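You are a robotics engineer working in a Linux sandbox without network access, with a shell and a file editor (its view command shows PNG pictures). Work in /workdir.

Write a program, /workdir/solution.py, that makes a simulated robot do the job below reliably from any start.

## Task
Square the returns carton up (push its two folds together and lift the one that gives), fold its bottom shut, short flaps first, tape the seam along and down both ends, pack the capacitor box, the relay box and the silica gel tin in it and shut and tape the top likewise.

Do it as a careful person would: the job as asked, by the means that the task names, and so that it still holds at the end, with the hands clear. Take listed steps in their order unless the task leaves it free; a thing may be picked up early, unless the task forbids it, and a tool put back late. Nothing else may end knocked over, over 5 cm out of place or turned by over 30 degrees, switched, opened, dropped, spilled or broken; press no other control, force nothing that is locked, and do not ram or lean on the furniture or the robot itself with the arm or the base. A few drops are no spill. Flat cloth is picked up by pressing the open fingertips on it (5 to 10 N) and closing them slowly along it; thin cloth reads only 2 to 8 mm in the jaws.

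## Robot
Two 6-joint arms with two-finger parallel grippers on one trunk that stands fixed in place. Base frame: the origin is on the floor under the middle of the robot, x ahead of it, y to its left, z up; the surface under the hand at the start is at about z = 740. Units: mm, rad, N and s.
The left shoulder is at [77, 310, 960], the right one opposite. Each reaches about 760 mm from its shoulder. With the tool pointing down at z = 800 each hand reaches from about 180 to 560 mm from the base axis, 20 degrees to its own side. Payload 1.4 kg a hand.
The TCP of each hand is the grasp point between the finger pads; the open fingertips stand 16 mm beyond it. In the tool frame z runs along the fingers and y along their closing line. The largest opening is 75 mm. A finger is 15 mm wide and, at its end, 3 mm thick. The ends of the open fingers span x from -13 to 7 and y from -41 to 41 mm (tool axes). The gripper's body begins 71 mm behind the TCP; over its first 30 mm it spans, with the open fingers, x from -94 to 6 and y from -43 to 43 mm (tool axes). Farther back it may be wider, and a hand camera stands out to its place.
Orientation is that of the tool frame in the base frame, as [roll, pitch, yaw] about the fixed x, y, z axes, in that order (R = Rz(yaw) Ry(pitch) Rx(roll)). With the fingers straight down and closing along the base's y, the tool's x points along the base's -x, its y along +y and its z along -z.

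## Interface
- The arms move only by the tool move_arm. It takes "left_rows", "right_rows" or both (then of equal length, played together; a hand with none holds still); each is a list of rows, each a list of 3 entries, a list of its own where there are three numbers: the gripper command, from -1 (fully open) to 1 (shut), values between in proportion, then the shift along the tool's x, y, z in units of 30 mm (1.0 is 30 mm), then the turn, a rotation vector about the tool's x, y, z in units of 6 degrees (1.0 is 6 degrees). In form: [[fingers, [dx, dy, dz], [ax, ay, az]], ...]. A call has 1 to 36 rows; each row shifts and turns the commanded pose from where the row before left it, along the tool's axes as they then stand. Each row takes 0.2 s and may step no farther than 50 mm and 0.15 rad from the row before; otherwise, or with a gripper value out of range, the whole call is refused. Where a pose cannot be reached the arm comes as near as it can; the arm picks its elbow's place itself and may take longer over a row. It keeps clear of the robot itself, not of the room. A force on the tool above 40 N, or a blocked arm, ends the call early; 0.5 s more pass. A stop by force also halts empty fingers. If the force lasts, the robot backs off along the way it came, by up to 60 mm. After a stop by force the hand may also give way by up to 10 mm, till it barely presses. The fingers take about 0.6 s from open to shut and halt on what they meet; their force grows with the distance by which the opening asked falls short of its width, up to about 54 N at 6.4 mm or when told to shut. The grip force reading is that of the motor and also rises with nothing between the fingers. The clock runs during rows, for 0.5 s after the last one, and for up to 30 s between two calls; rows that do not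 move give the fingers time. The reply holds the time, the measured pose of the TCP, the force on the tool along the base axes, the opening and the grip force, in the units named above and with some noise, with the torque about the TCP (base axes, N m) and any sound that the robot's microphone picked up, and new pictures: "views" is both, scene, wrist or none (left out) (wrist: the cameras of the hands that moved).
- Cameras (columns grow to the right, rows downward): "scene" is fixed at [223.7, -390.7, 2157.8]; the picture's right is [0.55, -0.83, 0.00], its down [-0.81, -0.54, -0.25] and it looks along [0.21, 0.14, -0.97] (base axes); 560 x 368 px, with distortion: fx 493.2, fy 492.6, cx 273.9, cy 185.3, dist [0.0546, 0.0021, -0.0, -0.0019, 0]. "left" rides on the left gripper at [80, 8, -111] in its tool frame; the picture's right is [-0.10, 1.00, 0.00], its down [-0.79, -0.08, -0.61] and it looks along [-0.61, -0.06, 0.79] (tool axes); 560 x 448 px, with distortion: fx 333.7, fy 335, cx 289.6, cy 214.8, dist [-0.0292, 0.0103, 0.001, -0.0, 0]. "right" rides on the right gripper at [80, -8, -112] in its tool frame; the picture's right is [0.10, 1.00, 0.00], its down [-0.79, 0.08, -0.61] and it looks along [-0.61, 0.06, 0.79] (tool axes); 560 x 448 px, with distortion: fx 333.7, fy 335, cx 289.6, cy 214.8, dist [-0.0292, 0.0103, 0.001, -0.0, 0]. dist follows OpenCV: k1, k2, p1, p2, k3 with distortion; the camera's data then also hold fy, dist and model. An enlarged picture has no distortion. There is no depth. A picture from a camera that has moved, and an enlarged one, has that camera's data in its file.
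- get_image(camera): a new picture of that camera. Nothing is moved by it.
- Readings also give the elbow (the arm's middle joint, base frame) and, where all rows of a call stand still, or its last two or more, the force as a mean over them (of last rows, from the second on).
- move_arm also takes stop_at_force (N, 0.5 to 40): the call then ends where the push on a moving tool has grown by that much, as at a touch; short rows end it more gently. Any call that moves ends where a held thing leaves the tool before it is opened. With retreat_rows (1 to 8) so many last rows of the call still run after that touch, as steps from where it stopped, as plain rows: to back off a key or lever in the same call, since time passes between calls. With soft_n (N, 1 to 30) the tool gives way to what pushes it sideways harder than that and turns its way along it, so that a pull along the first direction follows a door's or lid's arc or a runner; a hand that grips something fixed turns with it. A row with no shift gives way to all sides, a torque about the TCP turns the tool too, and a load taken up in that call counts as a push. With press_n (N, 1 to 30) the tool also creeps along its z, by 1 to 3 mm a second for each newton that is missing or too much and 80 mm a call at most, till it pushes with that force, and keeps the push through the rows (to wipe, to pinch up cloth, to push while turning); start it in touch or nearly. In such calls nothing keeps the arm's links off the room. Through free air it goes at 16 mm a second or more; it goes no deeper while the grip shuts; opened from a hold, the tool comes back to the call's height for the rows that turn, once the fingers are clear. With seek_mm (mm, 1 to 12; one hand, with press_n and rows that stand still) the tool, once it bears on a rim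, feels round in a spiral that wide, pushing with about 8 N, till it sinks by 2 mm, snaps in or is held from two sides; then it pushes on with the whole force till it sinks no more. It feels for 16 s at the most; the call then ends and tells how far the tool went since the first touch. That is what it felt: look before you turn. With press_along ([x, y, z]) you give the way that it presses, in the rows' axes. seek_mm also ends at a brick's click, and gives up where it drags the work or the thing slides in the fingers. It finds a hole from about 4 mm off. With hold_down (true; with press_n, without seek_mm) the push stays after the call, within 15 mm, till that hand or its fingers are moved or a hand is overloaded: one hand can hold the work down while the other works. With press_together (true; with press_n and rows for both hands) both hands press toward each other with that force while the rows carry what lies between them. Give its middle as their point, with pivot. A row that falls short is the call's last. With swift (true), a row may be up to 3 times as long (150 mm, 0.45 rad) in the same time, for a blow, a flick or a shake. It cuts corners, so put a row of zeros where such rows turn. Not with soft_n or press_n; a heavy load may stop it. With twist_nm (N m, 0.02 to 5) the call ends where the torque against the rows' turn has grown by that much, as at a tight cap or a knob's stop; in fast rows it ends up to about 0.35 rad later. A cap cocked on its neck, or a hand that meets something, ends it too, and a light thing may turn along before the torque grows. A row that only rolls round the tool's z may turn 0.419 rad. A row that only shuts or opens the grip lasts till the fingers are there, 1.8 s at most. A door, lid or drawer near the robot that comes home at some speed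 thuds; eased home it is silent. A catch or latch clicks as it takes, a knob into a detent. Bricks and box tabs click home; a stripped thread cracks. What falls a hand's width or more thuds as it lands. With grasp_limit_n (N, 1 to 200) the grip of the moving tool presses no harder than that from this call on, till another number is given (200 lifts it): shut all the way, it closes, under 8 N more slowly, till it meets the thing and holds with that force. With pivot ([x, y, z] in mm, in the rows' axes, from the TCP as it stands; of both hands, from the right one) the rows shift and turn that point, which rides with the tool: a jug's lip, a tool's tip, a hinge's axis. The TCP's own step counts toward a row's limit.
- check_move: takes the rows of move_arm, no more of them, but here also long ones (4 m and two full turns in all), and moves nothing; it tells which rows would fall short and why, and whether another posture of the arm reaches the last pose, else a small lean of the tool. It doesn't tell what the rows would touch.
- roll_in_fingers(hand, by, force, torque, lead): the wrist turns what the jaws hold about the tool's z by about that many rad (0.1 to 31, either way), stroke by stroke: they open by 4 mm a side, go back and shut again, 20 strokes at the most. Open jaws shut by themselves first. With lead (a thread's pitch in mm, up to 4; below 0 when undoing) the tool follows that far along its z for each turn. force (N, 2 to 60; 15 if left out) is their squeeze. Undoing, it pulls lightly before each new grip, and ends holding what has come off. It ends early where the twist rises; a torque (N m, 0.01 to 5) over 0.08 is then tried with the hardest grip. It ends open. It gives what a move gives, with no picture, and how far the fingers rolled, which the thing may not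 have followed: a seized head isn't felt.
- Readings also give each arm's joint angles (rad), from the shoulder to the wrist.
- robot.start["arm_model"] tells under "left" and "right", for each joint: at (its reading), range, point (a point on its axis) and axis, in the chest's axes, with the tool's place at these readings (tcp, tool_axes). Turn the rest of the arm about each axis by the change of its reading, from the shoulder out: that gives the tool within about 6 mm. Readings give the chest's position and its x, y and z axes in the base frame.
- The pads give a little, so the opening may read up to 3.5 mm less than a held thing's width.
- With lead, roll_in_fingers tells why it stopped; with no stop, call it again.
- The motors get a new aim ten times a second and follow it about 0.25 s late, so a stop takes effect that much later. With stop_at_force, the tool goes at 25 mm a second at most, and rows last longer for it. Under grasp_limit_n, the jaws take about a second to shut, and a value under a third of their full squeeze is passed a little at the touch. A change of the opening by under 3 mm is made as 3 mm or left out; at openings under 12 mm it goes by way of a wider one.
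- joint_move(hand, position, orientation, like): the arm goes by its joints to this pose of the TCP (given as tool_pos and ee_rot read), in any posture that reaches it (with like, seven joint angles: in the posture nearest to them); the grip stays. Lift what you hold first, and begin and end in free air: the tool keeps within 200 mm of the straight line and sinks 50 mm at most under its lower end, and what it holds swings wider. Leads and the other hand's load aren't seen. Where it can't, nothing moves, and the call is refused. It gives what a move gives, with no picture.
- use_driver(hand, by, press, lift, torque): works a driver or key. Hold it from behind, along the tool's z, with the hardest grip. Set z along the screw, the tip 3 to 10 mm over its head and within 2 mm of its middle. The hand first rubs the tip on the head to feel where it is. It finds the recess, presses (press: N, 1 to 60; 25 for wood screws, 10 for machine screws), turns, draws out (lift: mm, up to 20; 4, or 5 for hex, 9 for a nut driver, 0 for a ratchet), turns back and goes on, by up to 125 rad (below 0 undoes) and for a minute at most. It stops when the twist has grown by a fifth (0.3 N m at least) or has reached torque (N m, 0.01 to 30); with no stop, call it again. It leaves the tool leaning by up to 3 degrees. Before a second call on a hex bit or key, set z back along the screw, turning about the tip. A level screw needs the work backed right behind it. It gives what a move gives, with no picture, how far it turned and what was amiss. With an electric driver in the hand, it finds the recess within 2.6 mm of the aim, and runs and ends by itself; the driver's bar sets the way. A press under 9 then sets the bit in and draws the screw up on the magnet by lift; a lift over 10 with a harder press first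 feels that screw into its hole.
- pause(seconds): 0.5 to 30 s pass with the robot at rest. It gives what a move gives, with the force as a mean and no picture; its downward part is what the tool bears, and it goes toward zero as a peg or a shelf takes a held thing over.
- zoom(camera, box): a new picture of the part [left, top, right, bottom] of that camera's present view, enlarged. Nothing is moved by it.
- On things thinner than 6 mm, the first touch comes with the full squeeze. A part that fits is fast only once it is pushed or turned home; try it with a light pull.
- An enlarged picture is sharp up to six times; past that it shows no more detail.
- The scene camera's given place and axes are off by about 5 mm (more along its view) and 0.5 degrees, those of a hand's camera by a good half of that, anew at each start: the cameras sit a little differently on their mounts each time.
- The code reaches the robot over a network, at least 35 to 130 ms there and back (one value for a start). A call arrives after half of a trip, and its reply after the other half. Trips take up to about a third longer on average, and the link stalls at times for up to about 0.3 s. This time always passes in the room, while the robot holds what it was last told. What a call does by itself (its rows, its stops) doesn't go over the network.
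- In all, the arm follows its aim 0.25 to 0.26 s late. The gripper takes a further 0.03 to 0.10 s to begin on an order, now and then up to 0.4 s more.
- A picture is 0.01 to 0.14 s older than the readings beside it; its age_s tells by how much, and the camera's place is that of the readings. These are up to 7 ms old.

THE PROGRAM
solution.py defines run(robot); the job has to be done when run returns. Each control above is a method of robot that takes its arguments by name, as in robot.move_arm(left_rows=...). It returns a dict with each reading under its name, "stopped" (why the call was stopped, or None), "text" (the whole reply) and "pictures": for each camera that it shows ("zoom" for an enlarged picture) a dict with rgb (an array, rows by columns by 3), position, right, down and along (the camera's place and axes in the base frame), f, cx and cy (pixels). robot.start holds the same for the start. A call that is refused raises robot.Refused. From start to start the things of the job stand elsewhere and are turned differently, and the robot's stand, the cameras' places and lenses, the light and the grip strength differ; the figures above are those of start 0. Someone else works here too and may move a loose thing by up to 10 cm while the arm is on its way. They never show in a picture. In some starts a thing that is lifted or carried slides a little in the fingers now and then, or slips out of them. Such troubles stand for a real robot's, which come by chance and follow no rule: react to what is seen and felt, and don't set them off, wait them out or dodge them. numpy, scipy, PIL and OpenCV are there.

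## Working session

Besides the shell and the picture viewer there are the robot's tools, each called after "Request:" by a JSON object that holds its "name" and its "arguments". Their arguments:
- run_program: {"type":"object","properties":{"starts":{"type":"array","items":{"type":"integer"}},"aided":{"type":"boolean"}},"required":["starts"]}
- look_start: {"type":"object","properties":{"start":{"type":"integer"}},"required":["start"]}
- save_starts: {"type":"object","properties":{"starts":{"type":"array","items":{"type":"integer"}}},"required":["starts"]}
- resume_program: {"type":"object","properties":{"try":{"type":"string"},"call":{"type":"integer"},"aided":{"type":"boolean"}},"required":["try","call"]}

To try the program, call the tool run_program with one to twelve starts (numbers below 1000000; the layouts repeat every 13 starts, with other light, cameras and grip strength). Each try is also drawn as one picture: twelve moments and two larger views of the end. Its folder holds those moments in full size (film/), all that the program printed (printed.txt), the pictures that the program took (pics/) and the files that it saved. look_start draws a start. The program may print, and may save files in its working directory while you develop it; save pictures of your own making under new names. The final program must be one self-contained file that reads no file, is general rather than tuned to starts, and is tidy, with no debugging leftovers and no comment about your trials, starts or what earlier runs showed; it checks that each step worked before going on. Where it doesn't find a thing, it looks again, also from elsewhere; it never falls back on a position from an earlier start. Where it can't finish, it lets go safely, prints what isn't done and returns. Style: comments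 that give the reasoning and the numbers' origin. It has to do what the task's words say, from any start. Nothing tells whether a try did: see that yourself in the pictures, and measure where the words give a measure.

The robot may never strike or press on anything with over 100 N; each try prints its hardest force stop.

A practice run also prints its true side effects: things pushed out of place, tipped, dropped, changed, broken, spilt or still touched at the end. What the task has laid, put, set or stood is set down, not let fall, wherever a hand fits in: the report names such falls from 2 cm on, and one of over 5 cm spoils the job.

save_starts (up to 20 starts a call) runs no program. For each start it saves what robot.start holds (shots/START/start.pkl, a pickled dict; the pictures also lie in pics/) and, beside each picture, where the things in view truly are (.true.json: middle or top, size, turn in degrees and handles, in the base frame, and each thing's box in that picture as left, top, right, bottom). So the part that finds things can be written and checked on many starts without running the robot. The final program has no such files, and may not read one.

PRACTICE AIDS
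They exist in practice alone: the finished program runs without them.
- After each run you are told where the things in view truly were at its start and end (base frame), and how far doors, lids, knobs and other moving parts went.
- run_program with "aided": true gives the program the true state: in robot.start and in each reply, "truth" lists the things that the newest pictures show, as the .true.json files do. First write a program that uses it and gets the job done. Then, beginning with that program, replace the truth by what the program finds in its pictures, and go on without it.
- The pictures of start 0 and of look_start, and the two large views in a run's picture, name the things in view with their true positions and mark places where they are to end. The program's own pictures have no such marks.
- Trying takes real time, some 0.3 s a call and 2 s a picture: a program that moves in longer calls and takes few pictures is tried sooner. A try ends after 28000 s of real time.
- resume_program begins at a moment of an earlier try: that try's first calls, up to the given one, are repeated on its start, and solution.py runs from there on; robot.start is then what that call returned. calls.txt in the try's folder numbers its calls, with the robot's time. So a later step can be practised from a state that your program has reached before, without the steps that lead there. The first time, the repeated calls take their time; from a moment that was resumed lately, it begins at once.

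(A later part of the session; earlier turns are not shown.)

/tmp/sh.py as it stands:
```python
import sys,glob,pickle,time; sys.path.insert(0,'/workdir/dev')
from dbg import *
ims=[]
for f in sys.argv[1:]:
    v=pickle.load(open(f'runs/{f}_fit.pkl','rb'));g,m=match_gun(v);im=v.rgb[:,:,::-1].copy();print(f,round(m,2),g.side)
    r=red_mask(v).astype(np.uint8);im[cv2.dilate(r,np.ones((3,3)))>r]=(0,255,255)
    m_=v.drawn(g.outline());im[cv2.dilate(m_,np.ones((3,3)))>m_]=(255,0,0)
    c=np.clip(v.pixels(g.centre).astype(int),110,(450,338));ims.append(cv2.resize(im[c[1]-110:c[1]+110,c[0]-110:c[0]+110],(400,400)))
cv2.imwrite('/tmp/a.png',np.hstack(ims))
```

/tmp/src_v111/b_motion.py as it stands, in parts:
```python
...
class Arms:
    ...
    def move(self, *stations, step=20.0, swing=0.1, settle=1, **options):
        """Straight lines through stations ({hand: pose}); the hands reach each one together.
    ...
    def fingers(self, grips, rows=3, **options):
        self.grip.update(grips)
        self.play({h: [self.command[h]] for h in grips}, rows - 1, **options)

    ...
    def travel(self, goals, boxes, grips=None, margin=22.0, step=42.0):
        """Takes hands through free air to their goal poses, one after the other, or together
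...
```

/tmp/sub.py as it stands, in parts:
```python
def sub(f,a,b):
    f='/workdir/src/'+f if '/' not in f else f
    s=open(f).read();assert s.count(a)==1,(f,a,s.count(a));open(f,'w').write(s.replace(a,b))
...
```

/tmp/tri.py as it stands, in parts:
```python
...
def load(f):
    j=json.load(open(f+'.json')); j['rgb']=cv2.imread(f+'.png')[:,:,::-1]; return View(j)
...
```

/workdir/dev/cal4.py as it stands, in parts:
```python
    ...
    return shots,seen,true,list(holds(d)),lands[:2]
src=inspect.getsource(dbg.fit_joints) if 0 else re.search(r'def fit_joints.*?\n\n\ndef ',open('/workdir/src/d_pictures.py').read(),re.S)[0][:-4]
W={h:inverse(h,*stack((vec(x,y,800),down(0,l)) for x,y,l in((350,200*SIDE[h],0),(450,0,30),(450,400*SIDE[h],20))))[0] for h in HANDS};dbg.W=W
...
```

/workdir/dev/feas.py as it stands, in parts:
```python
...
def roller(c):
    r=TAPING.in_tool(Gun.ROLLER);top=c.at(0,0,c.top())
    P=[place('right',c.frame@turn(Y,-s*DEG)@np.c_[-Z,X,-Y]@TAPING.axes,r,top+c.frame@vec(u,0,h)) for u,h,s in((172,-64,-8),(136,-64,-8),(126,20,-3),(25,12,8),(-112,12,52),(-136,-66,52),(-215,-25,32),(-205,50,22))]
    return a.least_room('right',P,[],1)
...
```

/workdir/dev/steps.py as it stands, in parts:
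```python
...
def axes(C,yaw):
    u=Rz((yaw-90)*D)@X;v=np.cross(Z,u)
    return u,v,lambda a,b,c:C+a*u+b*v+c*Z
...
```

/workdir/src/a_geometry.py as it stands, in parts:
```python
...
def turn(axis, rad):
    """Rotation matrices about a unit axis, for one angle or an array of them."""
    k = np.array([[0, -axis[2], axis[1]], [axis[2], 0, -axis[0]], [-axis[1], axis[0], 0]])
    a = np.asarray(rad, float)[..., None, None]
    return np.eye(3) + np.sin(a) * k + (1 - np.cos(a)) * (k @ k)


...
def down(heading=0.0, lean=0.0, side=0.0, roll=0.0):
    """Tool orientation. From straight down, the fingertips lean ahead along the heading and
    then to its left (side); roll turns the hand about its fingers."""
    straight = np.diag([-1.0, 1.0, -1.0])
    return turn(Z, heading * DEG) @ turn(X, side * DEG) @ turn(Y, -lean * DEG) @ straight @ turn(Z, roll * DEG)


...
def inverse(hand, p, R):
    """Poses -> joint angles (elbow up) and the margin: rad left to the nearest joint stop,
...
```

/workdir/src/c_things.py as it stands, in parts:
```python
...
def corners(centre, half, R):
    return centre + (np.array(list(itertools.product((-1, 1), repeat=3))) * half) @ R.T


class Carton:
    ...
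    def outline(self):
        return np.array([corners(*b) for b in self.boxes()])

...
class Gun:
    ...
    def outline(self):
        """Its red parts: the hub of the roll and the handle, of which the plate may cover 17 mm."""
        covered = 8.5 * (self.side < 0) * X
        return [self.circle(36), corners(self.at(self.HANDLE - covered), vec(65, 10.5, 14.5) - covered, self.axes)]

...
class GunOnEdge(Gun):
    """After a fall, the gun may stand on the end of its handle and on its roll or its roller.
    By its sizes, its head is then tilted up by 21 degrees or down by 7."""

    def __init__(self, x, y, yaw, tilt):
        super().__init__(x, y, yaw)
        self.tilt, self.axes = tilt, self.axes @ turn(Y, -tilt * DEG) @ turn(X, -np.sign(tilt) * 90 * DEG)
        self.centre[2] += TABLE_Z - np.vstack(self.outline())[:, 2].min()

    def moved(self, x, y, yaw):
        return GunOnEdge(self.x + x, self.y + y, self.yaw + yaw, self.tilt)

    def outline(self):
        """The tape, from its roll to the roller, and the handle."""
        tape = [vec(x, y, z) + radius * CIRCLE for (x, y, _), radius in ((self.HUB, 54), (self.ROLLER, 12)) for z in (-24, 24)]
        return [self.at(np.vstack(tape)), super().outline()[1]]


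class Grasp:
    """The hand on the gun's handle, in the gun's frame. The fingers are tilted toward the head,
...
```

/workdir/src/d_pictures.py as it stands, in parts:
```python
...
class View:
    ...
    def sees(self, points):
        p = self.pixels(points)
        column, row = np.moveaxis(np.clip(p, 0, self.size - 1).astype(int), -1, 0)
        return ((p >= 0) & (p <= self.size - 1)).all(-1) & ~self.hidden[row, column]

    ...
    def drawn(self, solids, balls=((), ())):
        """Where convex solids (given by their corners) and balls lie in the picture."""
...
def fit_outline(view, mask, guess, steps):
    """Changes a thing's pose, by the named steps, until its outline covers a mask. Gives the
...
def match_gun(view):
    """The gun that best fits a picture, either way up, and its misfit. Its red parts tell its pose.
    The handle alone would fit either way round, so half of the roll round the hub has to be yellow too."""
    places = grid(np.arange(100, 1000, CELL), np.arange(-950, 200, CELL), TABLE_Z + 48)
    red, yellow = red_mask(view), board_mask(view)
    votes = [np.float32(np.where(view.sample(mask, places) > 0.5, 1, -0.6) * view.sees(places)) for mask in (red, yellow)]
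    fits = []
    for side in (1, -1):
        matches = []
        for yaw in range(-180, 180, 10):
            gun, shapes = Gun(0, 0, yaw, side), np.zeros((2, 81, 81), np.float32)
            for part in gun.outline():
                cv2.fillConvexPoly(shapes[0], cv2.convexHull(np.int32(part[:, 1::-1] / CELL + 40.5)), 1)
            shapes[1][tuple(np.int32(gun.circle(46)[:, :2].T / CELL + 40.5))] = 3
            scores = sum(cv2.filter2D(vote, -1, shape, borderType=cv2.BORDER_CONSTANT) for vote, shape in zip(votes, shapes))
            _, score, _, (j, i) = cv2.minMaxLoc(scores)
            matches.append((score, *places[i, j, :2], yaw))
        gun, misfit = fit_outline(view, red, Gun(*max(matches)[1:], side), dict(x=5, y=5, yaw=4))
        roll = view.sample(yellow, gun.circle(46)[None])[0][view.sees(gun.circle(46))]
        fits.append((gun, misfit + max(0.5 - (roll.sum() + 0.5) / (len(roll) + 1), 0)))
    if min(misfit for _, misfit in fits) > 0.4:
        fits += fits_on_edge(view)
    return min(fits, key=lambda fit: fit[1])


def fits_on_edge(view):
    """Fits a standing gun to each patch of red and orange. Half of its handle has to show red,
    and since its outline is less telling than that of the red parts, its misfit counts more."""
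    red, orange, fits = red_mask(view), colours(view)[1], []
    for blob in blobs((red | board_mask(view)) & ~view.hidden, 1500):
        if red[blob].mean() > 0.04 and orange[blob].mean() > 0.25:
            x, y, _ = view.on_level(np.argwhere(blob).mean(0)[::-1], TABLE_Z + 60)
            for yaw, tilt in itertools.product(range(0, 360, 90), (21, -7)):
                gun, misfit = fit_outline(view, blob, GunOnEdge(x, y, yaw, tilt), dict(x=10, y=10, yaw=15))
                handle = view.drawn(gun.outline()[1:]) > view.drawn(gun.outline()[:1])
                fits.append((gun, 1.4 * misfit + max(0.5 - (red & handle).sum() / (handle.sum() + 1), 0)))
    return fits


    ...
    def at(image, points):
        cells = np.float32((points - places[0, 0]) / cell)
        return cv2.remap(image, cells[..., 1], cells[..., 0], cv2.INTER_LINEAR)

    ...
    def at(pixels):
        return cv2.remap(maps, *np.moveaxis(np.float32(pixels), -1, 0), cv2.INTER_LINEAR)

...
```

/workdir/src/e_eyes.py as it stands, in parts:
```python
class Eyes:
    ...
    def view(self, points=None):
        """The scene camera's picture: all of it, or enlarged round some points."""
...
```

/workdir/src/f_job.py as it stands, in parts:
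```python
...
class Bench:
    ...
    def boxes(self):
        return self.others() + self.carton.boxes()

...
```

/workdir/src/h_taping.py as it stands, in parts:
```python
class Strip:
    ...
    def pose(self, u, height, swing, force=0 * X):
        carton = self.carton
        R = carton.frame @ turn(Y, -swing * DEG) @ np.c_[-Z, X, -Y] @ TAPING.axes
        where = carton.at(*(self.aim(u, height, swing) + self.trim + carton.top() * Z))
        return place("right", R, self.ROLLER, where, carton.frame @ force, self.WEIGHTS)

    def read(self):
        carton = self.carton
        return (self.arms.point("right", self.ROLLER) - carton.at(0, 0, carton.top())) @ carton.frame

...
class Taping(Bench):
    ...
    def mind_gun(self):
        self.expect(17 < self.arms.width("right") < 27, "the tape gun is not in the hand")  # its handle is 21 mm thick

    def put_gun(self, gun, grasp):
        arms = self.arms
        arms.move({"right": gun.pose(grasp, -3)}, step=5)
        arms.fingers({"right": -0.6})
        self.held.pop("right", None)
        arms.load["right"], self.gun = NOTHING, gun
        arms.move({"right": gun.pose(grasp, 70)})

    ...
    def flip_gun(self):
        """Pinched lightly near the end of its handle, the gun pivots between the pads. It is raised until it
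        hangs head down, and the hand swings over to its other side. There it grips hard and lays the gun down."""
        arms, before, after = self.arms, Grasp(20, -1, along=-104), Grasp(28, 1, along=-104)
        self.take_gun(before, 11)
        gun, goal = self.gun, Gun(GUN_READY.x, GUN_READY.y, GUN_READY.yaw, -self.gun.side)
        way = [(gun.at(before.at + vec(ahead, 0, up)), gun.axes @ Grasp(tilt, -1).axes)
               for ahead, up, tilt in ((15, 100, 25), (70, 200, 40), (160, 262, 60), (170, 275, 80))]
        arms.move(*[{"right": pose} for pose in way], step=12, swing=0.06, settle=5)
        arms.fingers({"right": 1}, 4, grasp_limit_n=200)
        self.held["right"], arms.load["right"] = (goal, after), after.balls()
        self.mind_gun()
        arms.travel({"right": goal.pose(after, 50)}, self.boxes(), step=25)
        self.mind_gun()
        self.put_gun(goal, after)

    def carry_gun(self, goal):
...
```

View /tmp/a.png

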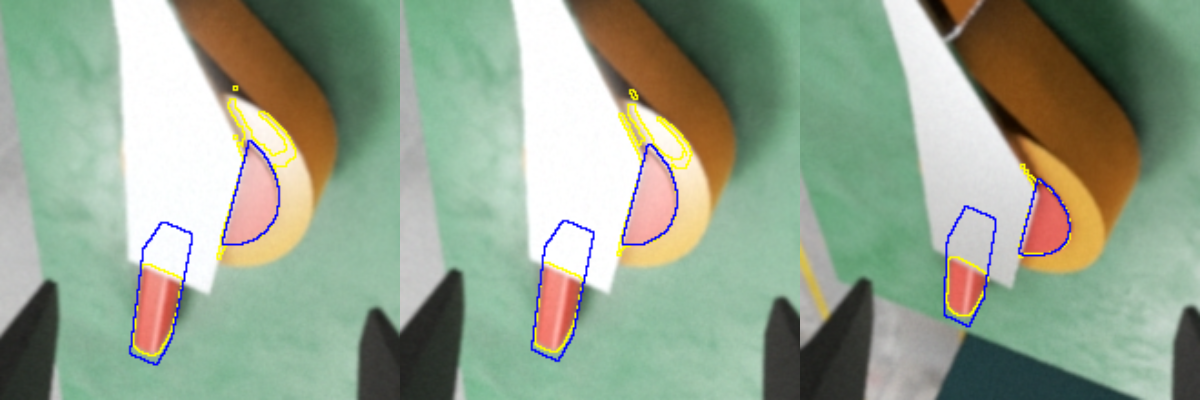

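```bash
cd /workdir; python3 - <<'E'
import sys; sys.path.insert(0,'dev')
from sub import *
sub('d_pictures.py','''        gun, misfit = fit_outline(view, red, Gun(*max(matches)[1:], side), dict(x=5, y=5, yaw=4))
''','''        gun, rest = Gun(*max(matches)[1:], side), copy.copy(view)
        for _ in range(2 if side < 0 else 1):
            gun, misfit = fit_outline(rest, red, gun, dict(x=5, y=5, yaw=4))
            # Seen at a slant, a plate that is up hides more of the handle.
            rest.hidden = view.hidden | (view.drawn([corners(gun.at(vec(54, -8, 30)), vec(96, 32, 0), gun.axes)]) > red)
''')
sub('h_taping.py','''        hangs head down, and the hand swings over to its other side. There it grips hard and lays the gun down."""
''','''        hangs head down, and the hand swings over to its other side. There it grips hard and brings the gun down.
        If it has not swung all the way, its head lands first; so the grip is eased again for the last bit."""
''')
sub('h_taping.py','''        arms.travel({"right": goal.pose(after, 50)}, self.boxes(), step=25)
        self.mind_gun()
        self.put_gun(goal, after)
''','''        arms.travel({"right": (goal.at(after.at + vec(70, 0, 200)), goal.pose(after)[1])}, self.boxes(), step=25)
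        arms.move({"right": goal.pose(after, 30)}, step=8)
        arms.fingers({"right": 1}, 4, grasp_limit_n=8)
        self.mind_gun()
        self.put_gun(goal, after)
''')
E
OMP_NUM_THREADS=1 python3 /tmp/sh.py 117_start131/v009 117_start131/v012 108_start131/v107;  OMP_NUM_THREADS=1 python3 - <<'E'
import sys,glob,pickle; sys.path.insert(0,'/workdir/dev')
from dbg import *
from multiprocessing import Pool
after=Grasp(28,1,along=-104)
for s in (1,-1):
  goal=Gun(430,-530,50,s);print([inverse('right',goal.at(after.at+vec(a,0,u)),goal.pose(after)[1])[1].round(2) for a,u in((70,200),(35,115),(0,30))])
def one(a):
    f,old=a;v=pickle.load(open(f,'rb'));g,m=match_gun(v);return f[5:-8],old,g,m,[v.sees(p).mean()>.45 for p in g.outline()]
J=[]
for d in sorted(glob.glob('runs/10[2-9]_*')+glob.glob('runs/11[0-7]_*')):
    try:L=open(d+'/out.txt').read().split('\n')
    except:continue
    if '112_start159' in d:continue
    for a,b in zip(L,L[1:]):
        if 'match_gun' in b and 'fit v' in a and float(b.split()[-1])<.99:J.append((d+'/'+a.split()[1]+'.pkl',b.split('match_gun')[1]))
print(len(J))
for f,old,g,m,vis in Pool(2).map(one,J):
    o=old.split()
    if (int(o[1])!=g.side or (float(o[2])<.4)!=(m<.4)) and m<.4 and all(vis):print(f,old,'->',type(g).__name__,round(g.x),round(g.y),round(g.yaw),g.side,round(m,2))
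E
```

```text
117_start131/v009 0.22 -1
117_start131/v012 0.22 -1
108_start131/v107 0.15 -1
[np.float64(-0.01), np.float64(0.18), np.float64(0.19)]
[np.float64(0.11), np.float64(0.34), np.float64(0.35)]
249
106_start114/v004  G(705,-728,y-88) -1 0.52 -> Gun 746 -535 85 -1 0.2
106_start114/v006  G(721,-528,y91) -1 0.42 -> Gun 739 -530 83 -1 0.18
106_start114/v007  G(701,-731,y-90) -1 0.44 -> Gun 745 -542 85 -1 0.14
106_start114/v014  G(712,-740,y-81) -1 0.52 -> Gun 731 -535 87 -1 0.24
106_start114/v019  G(669,-730,y-93) -1 0.44 -> Gun 716 -541 85 -1 0.15
106_start114/v020  G(663,-531,y88) 1 0.22 -> Gun 709 -533 83 -1 0.18
106_start114/v024  G(662,-733,y-94) -1 0.45 -> Gun 711 -544 85 -1 0.15
106_start114/v028  G(657,-736,y-94) -1 0.45 -> Gun 708 -544 84 -1 0.14
106_start114/v032  G(743,-711,y-61) 1 0.12 -> Gun 638 -534 122 -1 0.07
106_start114/v034  G(647,-533,y122) -1 0.6 -> Gun 645 -531 123 -1 0.14
106_start114/v035  G(631,-539,y120) -1 0.42 -> Gun 625 -530 120 -1 0.18
106_start114/v036  G(696,-713,y-56) -1 0.64 -> Gun 622 -530 121 -1 0.19
106_start114/v040  G(733,-714,y-61) 1 0.11 -> Gun 632 -538 121 -1 0.08
106_start114/v042  G(625,-542,y120) -1 0.43 -> Gun 620 -535 121 -1 0.21
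106_start114/v045  G(629,-548,y117) -1 0.44 -> Gun 625 -544 118 -1 0.1
106_start114/v046  G(624,-544,y119) -1 0.4 -> Gun 617 -534 120 -1 0.18
106_start114/v047  G(726,-712,y-59) 1 0.5 -> Gun 623 -539 121 -1 0.2
108_start131/v036  G(922,-576,y-40) -1 0.91 -> GunOnEdge 773 -456 151 1 0.16
108_start131/v044  G(922,-576,y-40) -1 0.92 -> GunOnEdge 773 -456 151 1 0.16
108_start131/v052  G(923,-577,y-40) -1 0.91 -> GunOnEdge 773 -456 151 1 0.16
108_start131/v064  G(851,-489,y175) 1 0.81 -> GunOnEdge 773 -465 147 1 0.27
108_start131/v076  G(726,-624,y-176) -1 0.54 -> Gun 725 -624 -175 -1 0.2
108_start131/v078  G(978,-647,y-14) 1 0.61 -> Gun 731 -625 -175 -1 0.24
108_start131/v079  G(729,-645,y-175) -1 0.46 -> Gun 729 -645 -175 -1 0.38
108_start131/v081  G(974,-636,y-3) 1 0.26 -> Gun 727 -636 -176 -1 0.12
108_start131/v083  G(732,-644,y-176) -1 0.49 -> Gun 732 -644 -176 -1 0.26
108_start131/v084  G(730,-633,y-178) -1 0.58 -> Gun 728 -633 -178 -1 0.2
108_start131/v085  G(732,-643,y-177) -1 0.52 -> Gun 732 -643 -177 -1 0.32
108_start131/v086  G(731,-648,y-176) -1 0.48 -> Gun 731 -648 -176 -1 0.29
108_start131/v088  G(732,-640,y-179) -1 0.71 -> Gun 730 -640 -179 -1 0.18
108_start131/v089  G(731,-636,y-181) -1 0.77 -> Gun 730 -637 -180 -1 0.17
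108_start131/v090  G(730,-637,y-181) -1 0.76 -> Gun 730 -637 -181 -1 0.18
108_start131/v092  G(729,-642,y-181) -1 0.72 -> Gun 729 -642 -181 -1 0.18
108_start131/v093  G(730,-643,y-181) -1 0.76 -> Gun 730 -643 -181 -1 0.17
108_start131/v099  G(735,-652,y-180) -1 0.7 -> Gun 734 -651 -180 -1 0.18
108_start131/v100  G(735,-650,y-181) -1 0.72 -> Gun 734 -651 -181 -1 0.15
108_start131/v106  G(737,-661,y-181) -1 0.63 -> Gun 737 -661 -181 -1 0.23
108_start131/v107  G(736,-665,y-183) -1 0.71 -> Gun 735 -666 -183 -1 0.15
108_start131/v108  G(733,-663,y-184) -1 0.72 -> Gun 733 -663 -184 -1 0.18
108_start131/v109  G(732,-658,y-183) -1 0.61 -> Gun 731 -659 -183 -1 0.19
108_start131/v110  G(739,-667,y-183) -1 0.71 -> Gun 738 -667 -183 -1 0.15
117_start131/v008  G(547,-692,y-185) -1 0.52 -> Gun 542 -690 -186 -1 0.11
117_start131/v009  G(537,-689,y-185) -1 0.52 -> Gun 535 -689 -185 -1 0.22
117_start131/v010  G(536,-691,y-186) -1 0.49 -> Gun 534 -691 -185 -1 0.18
117_start131/v011  G(541,-691,y-184) -1 0.46 -> Gun 538 -691 -184 -1 0.26
117_start131/v012  G(538,-690,y-185) -1 0.54 -> Gun 536 -690 -185 -1 0.22
117_start131/v013  G(537,-691,y-185) -1 0.54 -> Gun 536 -691 -185 -1 0.22
117_start131/v015  G(538,-690,y-185) -1 0.48 -> Gun 538 -690 -185 -1 0.17
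117_start131/v016  G(537,-691,y-185) -1 0.53 -> Gun 536 -691 -185 -1 0.2
117_start131/v017  G(537,-692,y-185) -1 0.53 -> Gun 536 -692 -185 -1 0.21
117_start131/v019  G(541,-691,y-184) -1 0.49 -> Gun 541 -691 -184 -1 0.16
117_start131/v025  G(540,-690,y174) -1 0.43 -> Gun 538 -690 175 -1 0.09
117_start131/v026  G(539,-689,y174) -1 0.44 -> Gun 537 -690 175 -1 0.1
117_start131/v028  G(538,-689,y174) -1 0.4 -> Gun 538 -690 175 -1 0.09
```

```bash
cd /workdir; OMP_NUM_THREADS=1 python3 - <<'E'
import sys,glob,pickle; sys.path.insert(0,'/workdir/dev')
from dbg import *
after=Grasp(28,1,along=-104)
goal=Gun(430,-530,50,1)
for a,u,t in((70,200,28),(100,190,28),(70,170,28),(40,190,28),(70,200,40),(90,200,45),(90,220,45)):
    q,m=inverse('right',goal.at(after.at+vec(a,0,u)),goal.axes@Grasp(t,1).axes);print(a,u,t,m.round(2),q/DEG)
E
```

```text
70 200 28 -0.01 [-51.3  47.3  50.1  88.5  27.4  77.3]
100 190 28 0.1 [-47.5  44.6  57.2  82.2  27.7  81.5]
70 170 28 0.12 [-51.3  46.8  57.8  81.3  27.4  77.3]
40 190 28 -0.04 [-54.9  50.3  47.1  90.4  27.   73.2]
70 200 40 -0.05 [-54.1  51.   49.9  90.7  38.6  71.8]
90 200 45 -0.0 [-52.7  50.3  54.1  88.   43.6  72.3]
90 220 45 -0.08 [-52.7  50.5  49.1  92.7  43.6  72.3]
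```

```bash
cd /workdir; sed -i 's/after.at + vec(70, 0, 200)), goal.pose/after.at + vec(100, 0, 190)), goal.pose/' src/h_taping.py; grep -n "vec(100, 0, 190)" src/h_taping.py; cp dev/edge_exp.py solution.py
```

```text
191:        arms.travel({"right": (goal.at(after.at + vec(100, 0, 190)), goal.pose(after)[1])}, self.boxes(), step=25)
```

Request:
{"name": "resume_program", "arguments": {"try": "102_start131", "call": 193, "aided": true}}

```text
start 131: the program ran to its end; ended at 1703 s after 607 calls; force stops 0; side effects: none; picture: runs/118_start131/film.png
truly, at the start (base frame, mm): returns carton middle [414.0, -127.0, 742.0], turned -115.0 degrees; capacitor box middle [470.0, 149.0, 769.0], turned 34.0 degrees; returns carton inside top [374.0, -108.0, 828.0], turned -115.0 degrees; relay box middle [350.0, 190.0, 766.0], turned -103.0 degrees; silica gel tin middle [309.0, 97.0, 768.0], turned 163.0 degrees; returns carton front bottom flap middle [330.0, -87.0, 742.0], turned to 0.0 degrees (shut 90.0, open 0.0); returns carton left bottom flap middle [348.0, -57.0, 749.0], turned to 0.0 degrees (shut 90.0, open 0.0); returns carton back bottom flap middle [257.0, -240.0, 752.0], turned to 0.0 degrees (shut 90.0, open 0.0); returns carton left wall middle [429.0, -95.0, 749.0], turned to 2.0 degrees (shut 90.0, open 0.0); returns board middle [348.0, 191.0, 744.0], turned -103.0 degrees; returns carton back wall middle [341.0, -281.0, 752.0], turned to 178.0 degrees (shut 90.0, open 0.0); returns carton left top flap middle [511.0, -134.0, 749.0], turned to 0.0 degrees (shut 90.0, open 0.0); returns carton front top flap middle [499.0, -168.0, 742.0], turned to 0.0 degrees (shut 90.0, open 0.0); returns carton back top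 flap middle [426.0, -321.0, 752.0], turned to 0.0 degrees (shut 90.0, open 0.0)
truly, at the end (base frame, mm): returns carton middle [369.0, -223.0, 876.0], turned -49.0 degrees; capacitor box middle [470.0, 149.0, 769.0], turned 34.0 degrees; relay box middle [350.0, 190.0, 766.0], turned -103.0 degrees; silica gel tin middle [309.0, 97.0, 768.0], turned 163.0 degrees; red tape gun middle [424.0, -527.0, 769.0], turned 50.0 degrees; returns carton front bottom flap middle [395.0, -201.0, 953.0], turned to 52.5 degrees (shut 90.0, open 0.0); returns carton right bottom flap middle [486.0, -226.0, 925.0], turned to 87.5 degrees (shut 90.0, open 0.0); returns carton right wall middle [515.0, -258.0, 876.0], turned to 89.9 degrees (shut 90.0, open 0.0); returns board middle [348.0, 191.0, 744.0], turned -103.0 degrees; returns carton front top flap middle [369.0, -223.0, 783.0], turned to 0.3 degrees (shut 90.0, open 0.0); returns carton left wall middle [354.0, -74.0, 876.0], turned to 89.9 degrees (shut 90.0, open 0.0); returns carton left bottom flap middle [383.0, -107.0, 925.0], turned to 87.5 degrees (shut 90.0, open 0.0); returns carton right top flap middle [514.0, -258.0, 787.0], turned to 0.3 degrees (shut 90.0, open 0.0); returns carton back bottom flap middle [474.0, -132.0, 953.0], turned to 53.0 degrees (shut 90.0, open 0.0); returns carton left top flap middle [354.0, -74.0, 787.0], turned to -0.8 degrees (shut 90.0, open 0.0); returns carton back wall middle [500.0, -109.0, 876.0], turned to 90.1 degrees (shut 90.0, open 0.0)
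truly, parts that move: returns carton front bottom flap turns from 90 (shut) to 0 (open) degrees: 0 at the start, 0 to 53.1 on the way, 52.5 at the end; returns carton left bottom flap turns from 90 (shut) to 0 (open) degrees: 0 at the start, 0 to 88.4 on the way, 87.5 at the end; returns carton back bottom flap turns from 90 (shut) to 0 (open) degrees: 0 at the start, 0 to 53 on the way, 53 at the end; returns carton left wall turns from 90 (shut) to 0 (open) degrees: 2 at the start, 2 to 89.9 on the way, 89.9 at the end; returns carton back wall turns from 90 (shut) to 0 (open) degrees: 178 at the start, 90.1 to 178 on the way, 90.1 at the end; returns carton left top flap turns from 90 (shut) to 0 (open) degrees: 0 at the start, -0.8 to 0 on the way, -0.8 at the end; returns carton front top flap turns from 90 (shut) to 0 (open) degrees: 0 at the start, -1.1 to 0.7 on the way, 0.3 at the end; returns carton back top flap turns from 90 (shut) to 0 (open) degrees: 0 at the start, 0 to 1.2 on the way, 1 at the end
```

```bash
cd /workdir; grep "GUN\|Trying\|==\|topple\|flip_gun\||  *[a-z][a-z]\|GAVE\|Error\|File" runs/118_start131/out.txt | cut -c1-150
```

```text
== edge 640 -590
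GUN stood 503 GunOnEdge G(640,-590,y123) 1 [([647.0, -554.0, 789.0], 126.0, 90)]
Trying to edge: stood.
GUN true 524 GunOnEdge G(653,-574,y128) 1 [([647.0, -554.0, 789.0], 126.0, 90)]
  topple_gun:176 t=543 | r [ 568 -557  917] e=[-1  1 -1] F=[-1 -1 -1]
GUN true 550 Gun G(550,-678,y173) -1 [([551.0, -657.0, 767.0], 173.0, 176)]
GUN true 578 Gun G(486,-552,y170) -1 [([484.0, -533.0, 767.0], 169.0, 176)]
   | stopped in row 7 (right hand): the held thing left the tool; the commanded pose is now the measured one
  flip_gun:187 STOP t=642 | r [ 413 -497  824] e=[0 0 0] F=[0 0 0] w=11.1
  flip_gun:188 t=643 | r [ 413 -497  824] e=[0 0 0] F=[0 0 0]
Trying to edge: the tape gun is not in the hand.
GUN true 654 Gun G(466,-519,y-15) -1 [([462.0, -506.0, 767.0], -16.0, 176)]
  flip_gun:187 t=695 | r [ 567 -547 1009] e=[ -7   5 -30] F=[ 2 -1 -4] w=21.8
  flip_gun:188 t=696 | r [ 566 -547 1009] e=[ -8   5 -30] F=[ 2 -1 -4] w=21.8
   | stopped in row 17 (right hand): the arm was blocked; the commanded pose is now the measured one
  flip_gun:192 STOP t=707 | r [ 462 -582  924] e=[0 0 0] F=[ 1  0 -1] w=21.8
  flip_gun:193 t=708 | r [ 459 -581  921] e=[-2  1 -2] F=[-1  3  1] w=22.9
   | stopped in row 21 (right hand): the held thing left the tool; the commanded pose is now the measured one
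GUN true 720 Gun G(466,-540,y10) 1 [([457.0, -524.0, 769.0], 10.0, 0)]
GUN true 747 Gun G(433,-535,y50) 1 [([428.0, -524.0, 769.0], 51.0, 0)]
== edge 660 -520
GUN stood 773 GunOnEdge G(660,-520,y130) 1 [([660.0, -482.0, 789.0], 134.0, 90)]
Trying to edge: stood.
GUN true 794 GunOnEdge G(667,-502,y136) 1 [([660.0, -482.0, 789.0], 134.0, 90)]
  topple_gun:176 t=811 | r [ 562 -478  927] e=[ 0 -2 -1] F=[ 0  1 -1]
GUN true 814 Gun G(588,-600,y163) -1 [([586.0, -580.0, 767.0], 163.0, 176)]
GUN true 840 Gun G(475,-543,y157) -1 [([473.0, -524.0, 767.0], 155.0, 176)]
  flip_gun:187 t=908 | r [ 567 -546 1018] e=[ -6   4 -24] F=[ 2  0 -4] w=21.8
  flip_gun:188 t=910 | r [ 567 -546 1018] e=[ -6   5 -25] F=[ 1 -1 -4] w=21.8
  flip_gun:192 t=922 | r [ 385 -610  789] e=[5 6 7] F=[0 4 1] w=21.8
  flip_gun:193 t=924 | r [ 380 -614  782] e=[1 2 1] F=[-1  3 -1] w=22.2
GUN true 932 Gun G(434,-542,y50) 1 [([425.0, -529.0, 769.0], 50.0, 0)]
GUN true 934 Gun G(432,-543,y50) 1 [([425.0, -529.0, 769.0], 50.0, 0)]
== edge 600 -600
GUN stood 963 GunOnEdge G(600,-600,y115) 1 [([607.0, -564.0, 789.0], 119.0, 90)]
Trying to edge: stood.
GUN true 981 GunOnEdge G(612,-583,y120) 1 [([607.0, -564.0, 789.0], 119.0, 90)]
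  topple_gun:176 t=1001 | r [ 545 -578  905] e=[-1  1 -2] F=[ 1  0 -1]
GUN true 1005 Gun G(511,-647,y149) -1 [([509.0, -625.0, 767.0], 147.0, 175)]
GUN true 1026 Gun G(464,-554,y147) -1 [([467.0, -534.0, 767.0], 145.0, 176)]
  flip_gun:187 t=1097 | r [ 566 -549 1012] e=[ -8   5 -29] F=[ 1  0 -4] w=21.8
  flip_gun:188 t=1098 | r [ 566 -548 1013] e=[ -8   6 -28] F=[ 2 -1 -4] w=21.8
   | stopped in row 16 (right hand): the arm was blocked; the commanded pose is now the measured one
  flip_gun:192 STOP t=1108 | r [ 448 -566  935] e=[0 0 0] F=[-3  1  4] w=21.8
  flip_gun:193 t=1110 | r [ 448 -566  933] e=[ 0  0 -2] F=[-3  1  2] w=22.2
   | stopped in row 14 (right hand): the held thing left the tool; the commanded pose is now the measured one
Trying to edge: the tape gun is not to be found.
Trying to edge: the tape gun is not to be found.
Trying to edge: the tape gun is not to be found.
Trying to edge: the tape gun is not to be found.
GUN true 1614 GunOnEdge G(465,-540,y77) 1 [([460.0, -480.0, 827.0], -2.0, 90)]
  topple_gun:176 t=1637 | r [ 420 -492  904] e=[ 1 -1 -3] F=[ 0  0 -1]
GUN true 1645 GunOnEdge G(366,-483,y-4) 1 [([361.0, -472.0, 789.0], -4.0, 90)]
  topple_gun:176 t=1667 | r [ 399 -541  903] e=[-1 -1 -4] F=[0 0 0]
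GUN true 1674 Gun G(340,-603,y-30) 1 [([339.0, -587.0, 769.0], -30.0, 0)]
GUN true 1702 Gun G(429,-538,y50) 1 [([424.0, -527.0, 769.0], 50.0, 0)]
```

```bash
cd /workdir; python3 - <<'E'
import sys; sys.path.insert(0,'dev')
from sub import *
sub('c_things.py','''    """After a fall, the gun may stand on the end of its handle and on its roll or its roller.
    By its sizes, its head is then tilted up by 21 degrees or down by 7."""
''','''    """After a fall, the gun may stand on any two of its roll, its roller and the end of its handle."""
    TILTS = 21, -50, 187  # how far its head is then raised, by its sizes
''')
sub('c_things.py','''turn(X, -np.sign(tilt) * 90 * DEG)''','''turn(X, -90 * DEG)''')
sub('d_pictures.py','''range(0, 360, 90), (21, -7))''','''range(0, 360, 90), GunOnEdge.TILTS)''')
sub('h_taping.py','''4, grasp_limit_n=8)''','''4, grasp_limit_n=16)''')
E
cat > /tmp/e3.py <<'E'
import sys,glob,pickle; sys.path.insert(0,'/workdir/dev')
from dbg import *
from multiprocessing import Pool
L=open('runs/118_start131/out.txt').read().split('\n');i0=[i for i,l in enumerate(L) if 'STOP t=1108' in l][0]
F=[a.split()[1] for a,b in zip(L[i0:],L[i0+1:]) if 'match_gun' in b and 'fit v' in a][:14]
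def one(f):
    v=pickle.load(open(f'runs/118_start131/{f}.pkl','rb'));g,m=match_gun(v);im=v.rgb[:,:,::-1].copy();m_=v.drawn(g.outline());im[cv2.dilate(m_,np.ones((3,3)))>m_]=(255,0,0)
    print(f,type(g).__name__,round(g.x),round(g.y),round(g.yaw),getattr(g,'tilt',g.side),round(m,2),[float(v.sees(p).mean().round(1)) for p in g.outline()]);return cv2.resize(im[:368],(336,220))
ims=Pool(2).map(one,F[:8]);cv2.imwrite('/tmp/a.png',np.vstack([np.hstack(ims[:4]),np.hstack(ims[4:])]))
E
OMP_NUM_THREADS=1 python3 /tmp/e3.py | sort
```

```text
v067_fit Gun 456 -485 -113 1 1.26 [1.0, 0.5]
v069_fit Gun 386 -541 61 1 0.91 [1.0, 0.1]
v072_fit GunOnEdge 467 -492 -3 -50 0.17 [1.0, 1.0]
v075_fit GunOnEdge 467 -495 -5 -50 0.21 [1.0, 0.9]
v077_fit Gun 474 -528 112 -1 1.44 [0.2, 0.0]
v080_fit GunOnEdge 470 -494 -6 -50 0.13 [0.9, 0.5]
v083_fit GunOnEdge 464 -494 -4 -50 0.19 [1.0, 1.0]
v086_fit GunOnEdge 467 -496 -5 -50 0.19 [1.0, 0.9]
```

View /tmp/a.png

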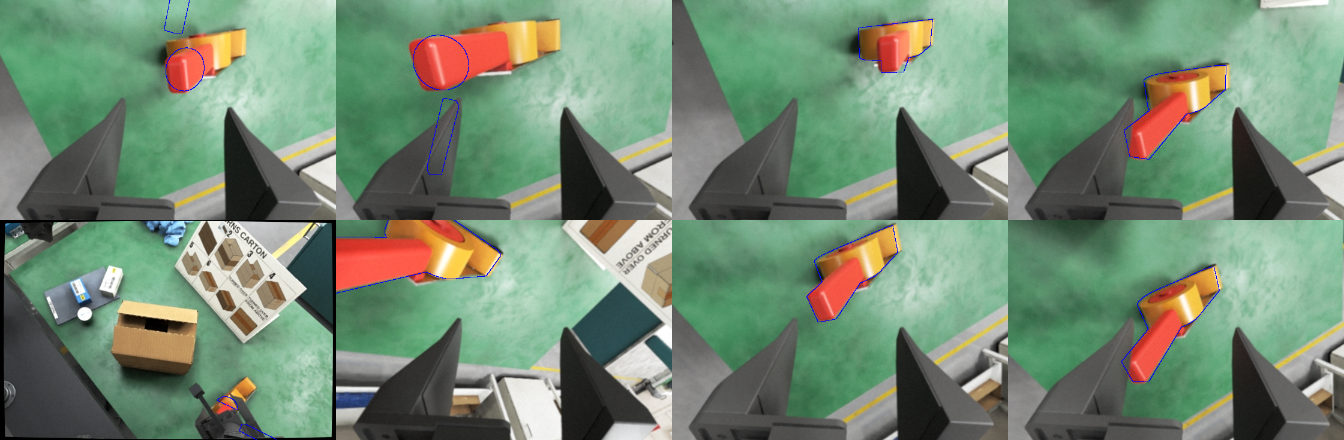

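```bash
cd /workdir && cat dev/wrap.sh && cat dev/mocks.sh && cat dev/build.sh && wc -l src/* && ls runs | tail -30
```

```text
#!/bin/bash
# dev/wrap.sh [go args]
cat > /workdir/solution.py <<EOT
import sys; sys.path.insert(0,'/workdir/dev')
from har import *
def run(robot):
    WATCH.update(['twist','flare','fold_short_flaps','bend','fold_long_flap','tape','tip_over','put_good','take_good','go']);go(robot,$1)
EOT
#!/bin/bash
# mocks.sh RUN STEP starts... : dry runs from checkpoints
export OMP_NUM_THREADS=1; r=$1; k=$2; shift 2
for s in "$@"; do ( M=$s CK=/workdir/runs/${r}_start$s/ck_$k.pkl python3 /workdir/dev/mock.py ${LAST:-6} > /tmp/mock_$s.log 2>&1 ) & done; wait
for s in "$@"; do echo "--- $s"; grep -E "${G:-Trying|GAVE|FAILED|DONE}" /tmp/mock$s/out.txt | uniq | cut -c1-200 | sed 's/np.float64//g'; grep -E "${W:-reach|Error}" /tmp/mock_$s.log | head -8 | cut -c1-130; done
#!/bin/bash
cd /workdir; cat src/head.txt src/*.py > solution.py; python3 -c "import ast;ast.parse(open('solution.py').read())"; wc solution.py
   204 src/a_geometry.py
   238 src/b_motion.py
   227 src/c_things.py
   432 src/d_pictures.py
   180 src/e_eyes.py
   271 src/f_job.py
   433 src/g_folding.py
   300 src/h_taping.py
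     6 src/head.txt
   147 src/i_packing.py
    86 src/j_job.py
  2524 total
109_start146
109_start147
109_start148
110_start141
111_start149
111_start150
111_start151
111_start152
111_start153
111_start154
111_start155
111_start156
111_start157
111_start158
111_start159
111_start160
112_start149
112_start152
112_start153
112_start154
112_start156
112_start157
112_start159
112_start160
113_start159
114_start159
115_start131
116_start131
117_start131
118_start131
```

```bash
cd /workdir && export OMP_NUM_THREADS=1 && dev/wrap.sh "" && ls runs/112_start157 | grep ck_ | tr '\n' ' ' && time LAST=3 dev/mocks.sh 112 2 157 160
```

```text
ck_1.idx ck_1.pkl ck_2.idx ck_2.pkl ck_3.idx ck_3.pkl --- 157
DONE
WARN reach right -0.03 [ 83.4   2.3 122.  -20.4 -56.3 -40.8]   after      @ [-142,12,52] 
WARN reach right -0.0 [ 82.1   1.  124.1 -21.3 -56.2 -42.9]   after      @ [-142,-8,52] 
WARN reach right 0.01 [ 81.3   0.5 124.9 -20.9 -59.2 -47.9]   after      @ [-136,-9,52] 
WARN reach right 0.01 [ 81.3   1.1 126.  -22.4 -59.1 -47.3]   after      @ [-136,-9,52] 
WARN reach right 0.01 [ 81.3   3.1 128.7 -27.  -59.  -46.8]   after      @ [-136,-22,52]
WARN reach right 0.01 [ 81.3   3.8 129.5 -28.5 -59.  -46.8]   after      @ [-136,-34,52]
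WARN reach right 0.01 [ 81.3   5.3 131.  -31.5 -59.  -46.8]   after      @ [-136,-46,52]
WARN reach right 0.01 [ 81.3   6.8 132.2 -34.2 -59.  -46.8]   after      @ [-136,-58,52]
--- 160
Trying to tape the bottom: the hands cannot get at the carton to shift it.
GAVE UP tape the bottom
WARN reach left -0.01 [-55.5  54.1  31.6  67.1  43.4 -85.2]   after   take_flaps:133 t=2
WARN reach left -0.01 [-55.5  54.1  31.6  67.1  43.4 -85.2]   after   twist:178 t=211 | 
real	1m9.694s
user	1m29.498s
sys	0m2.338s
```

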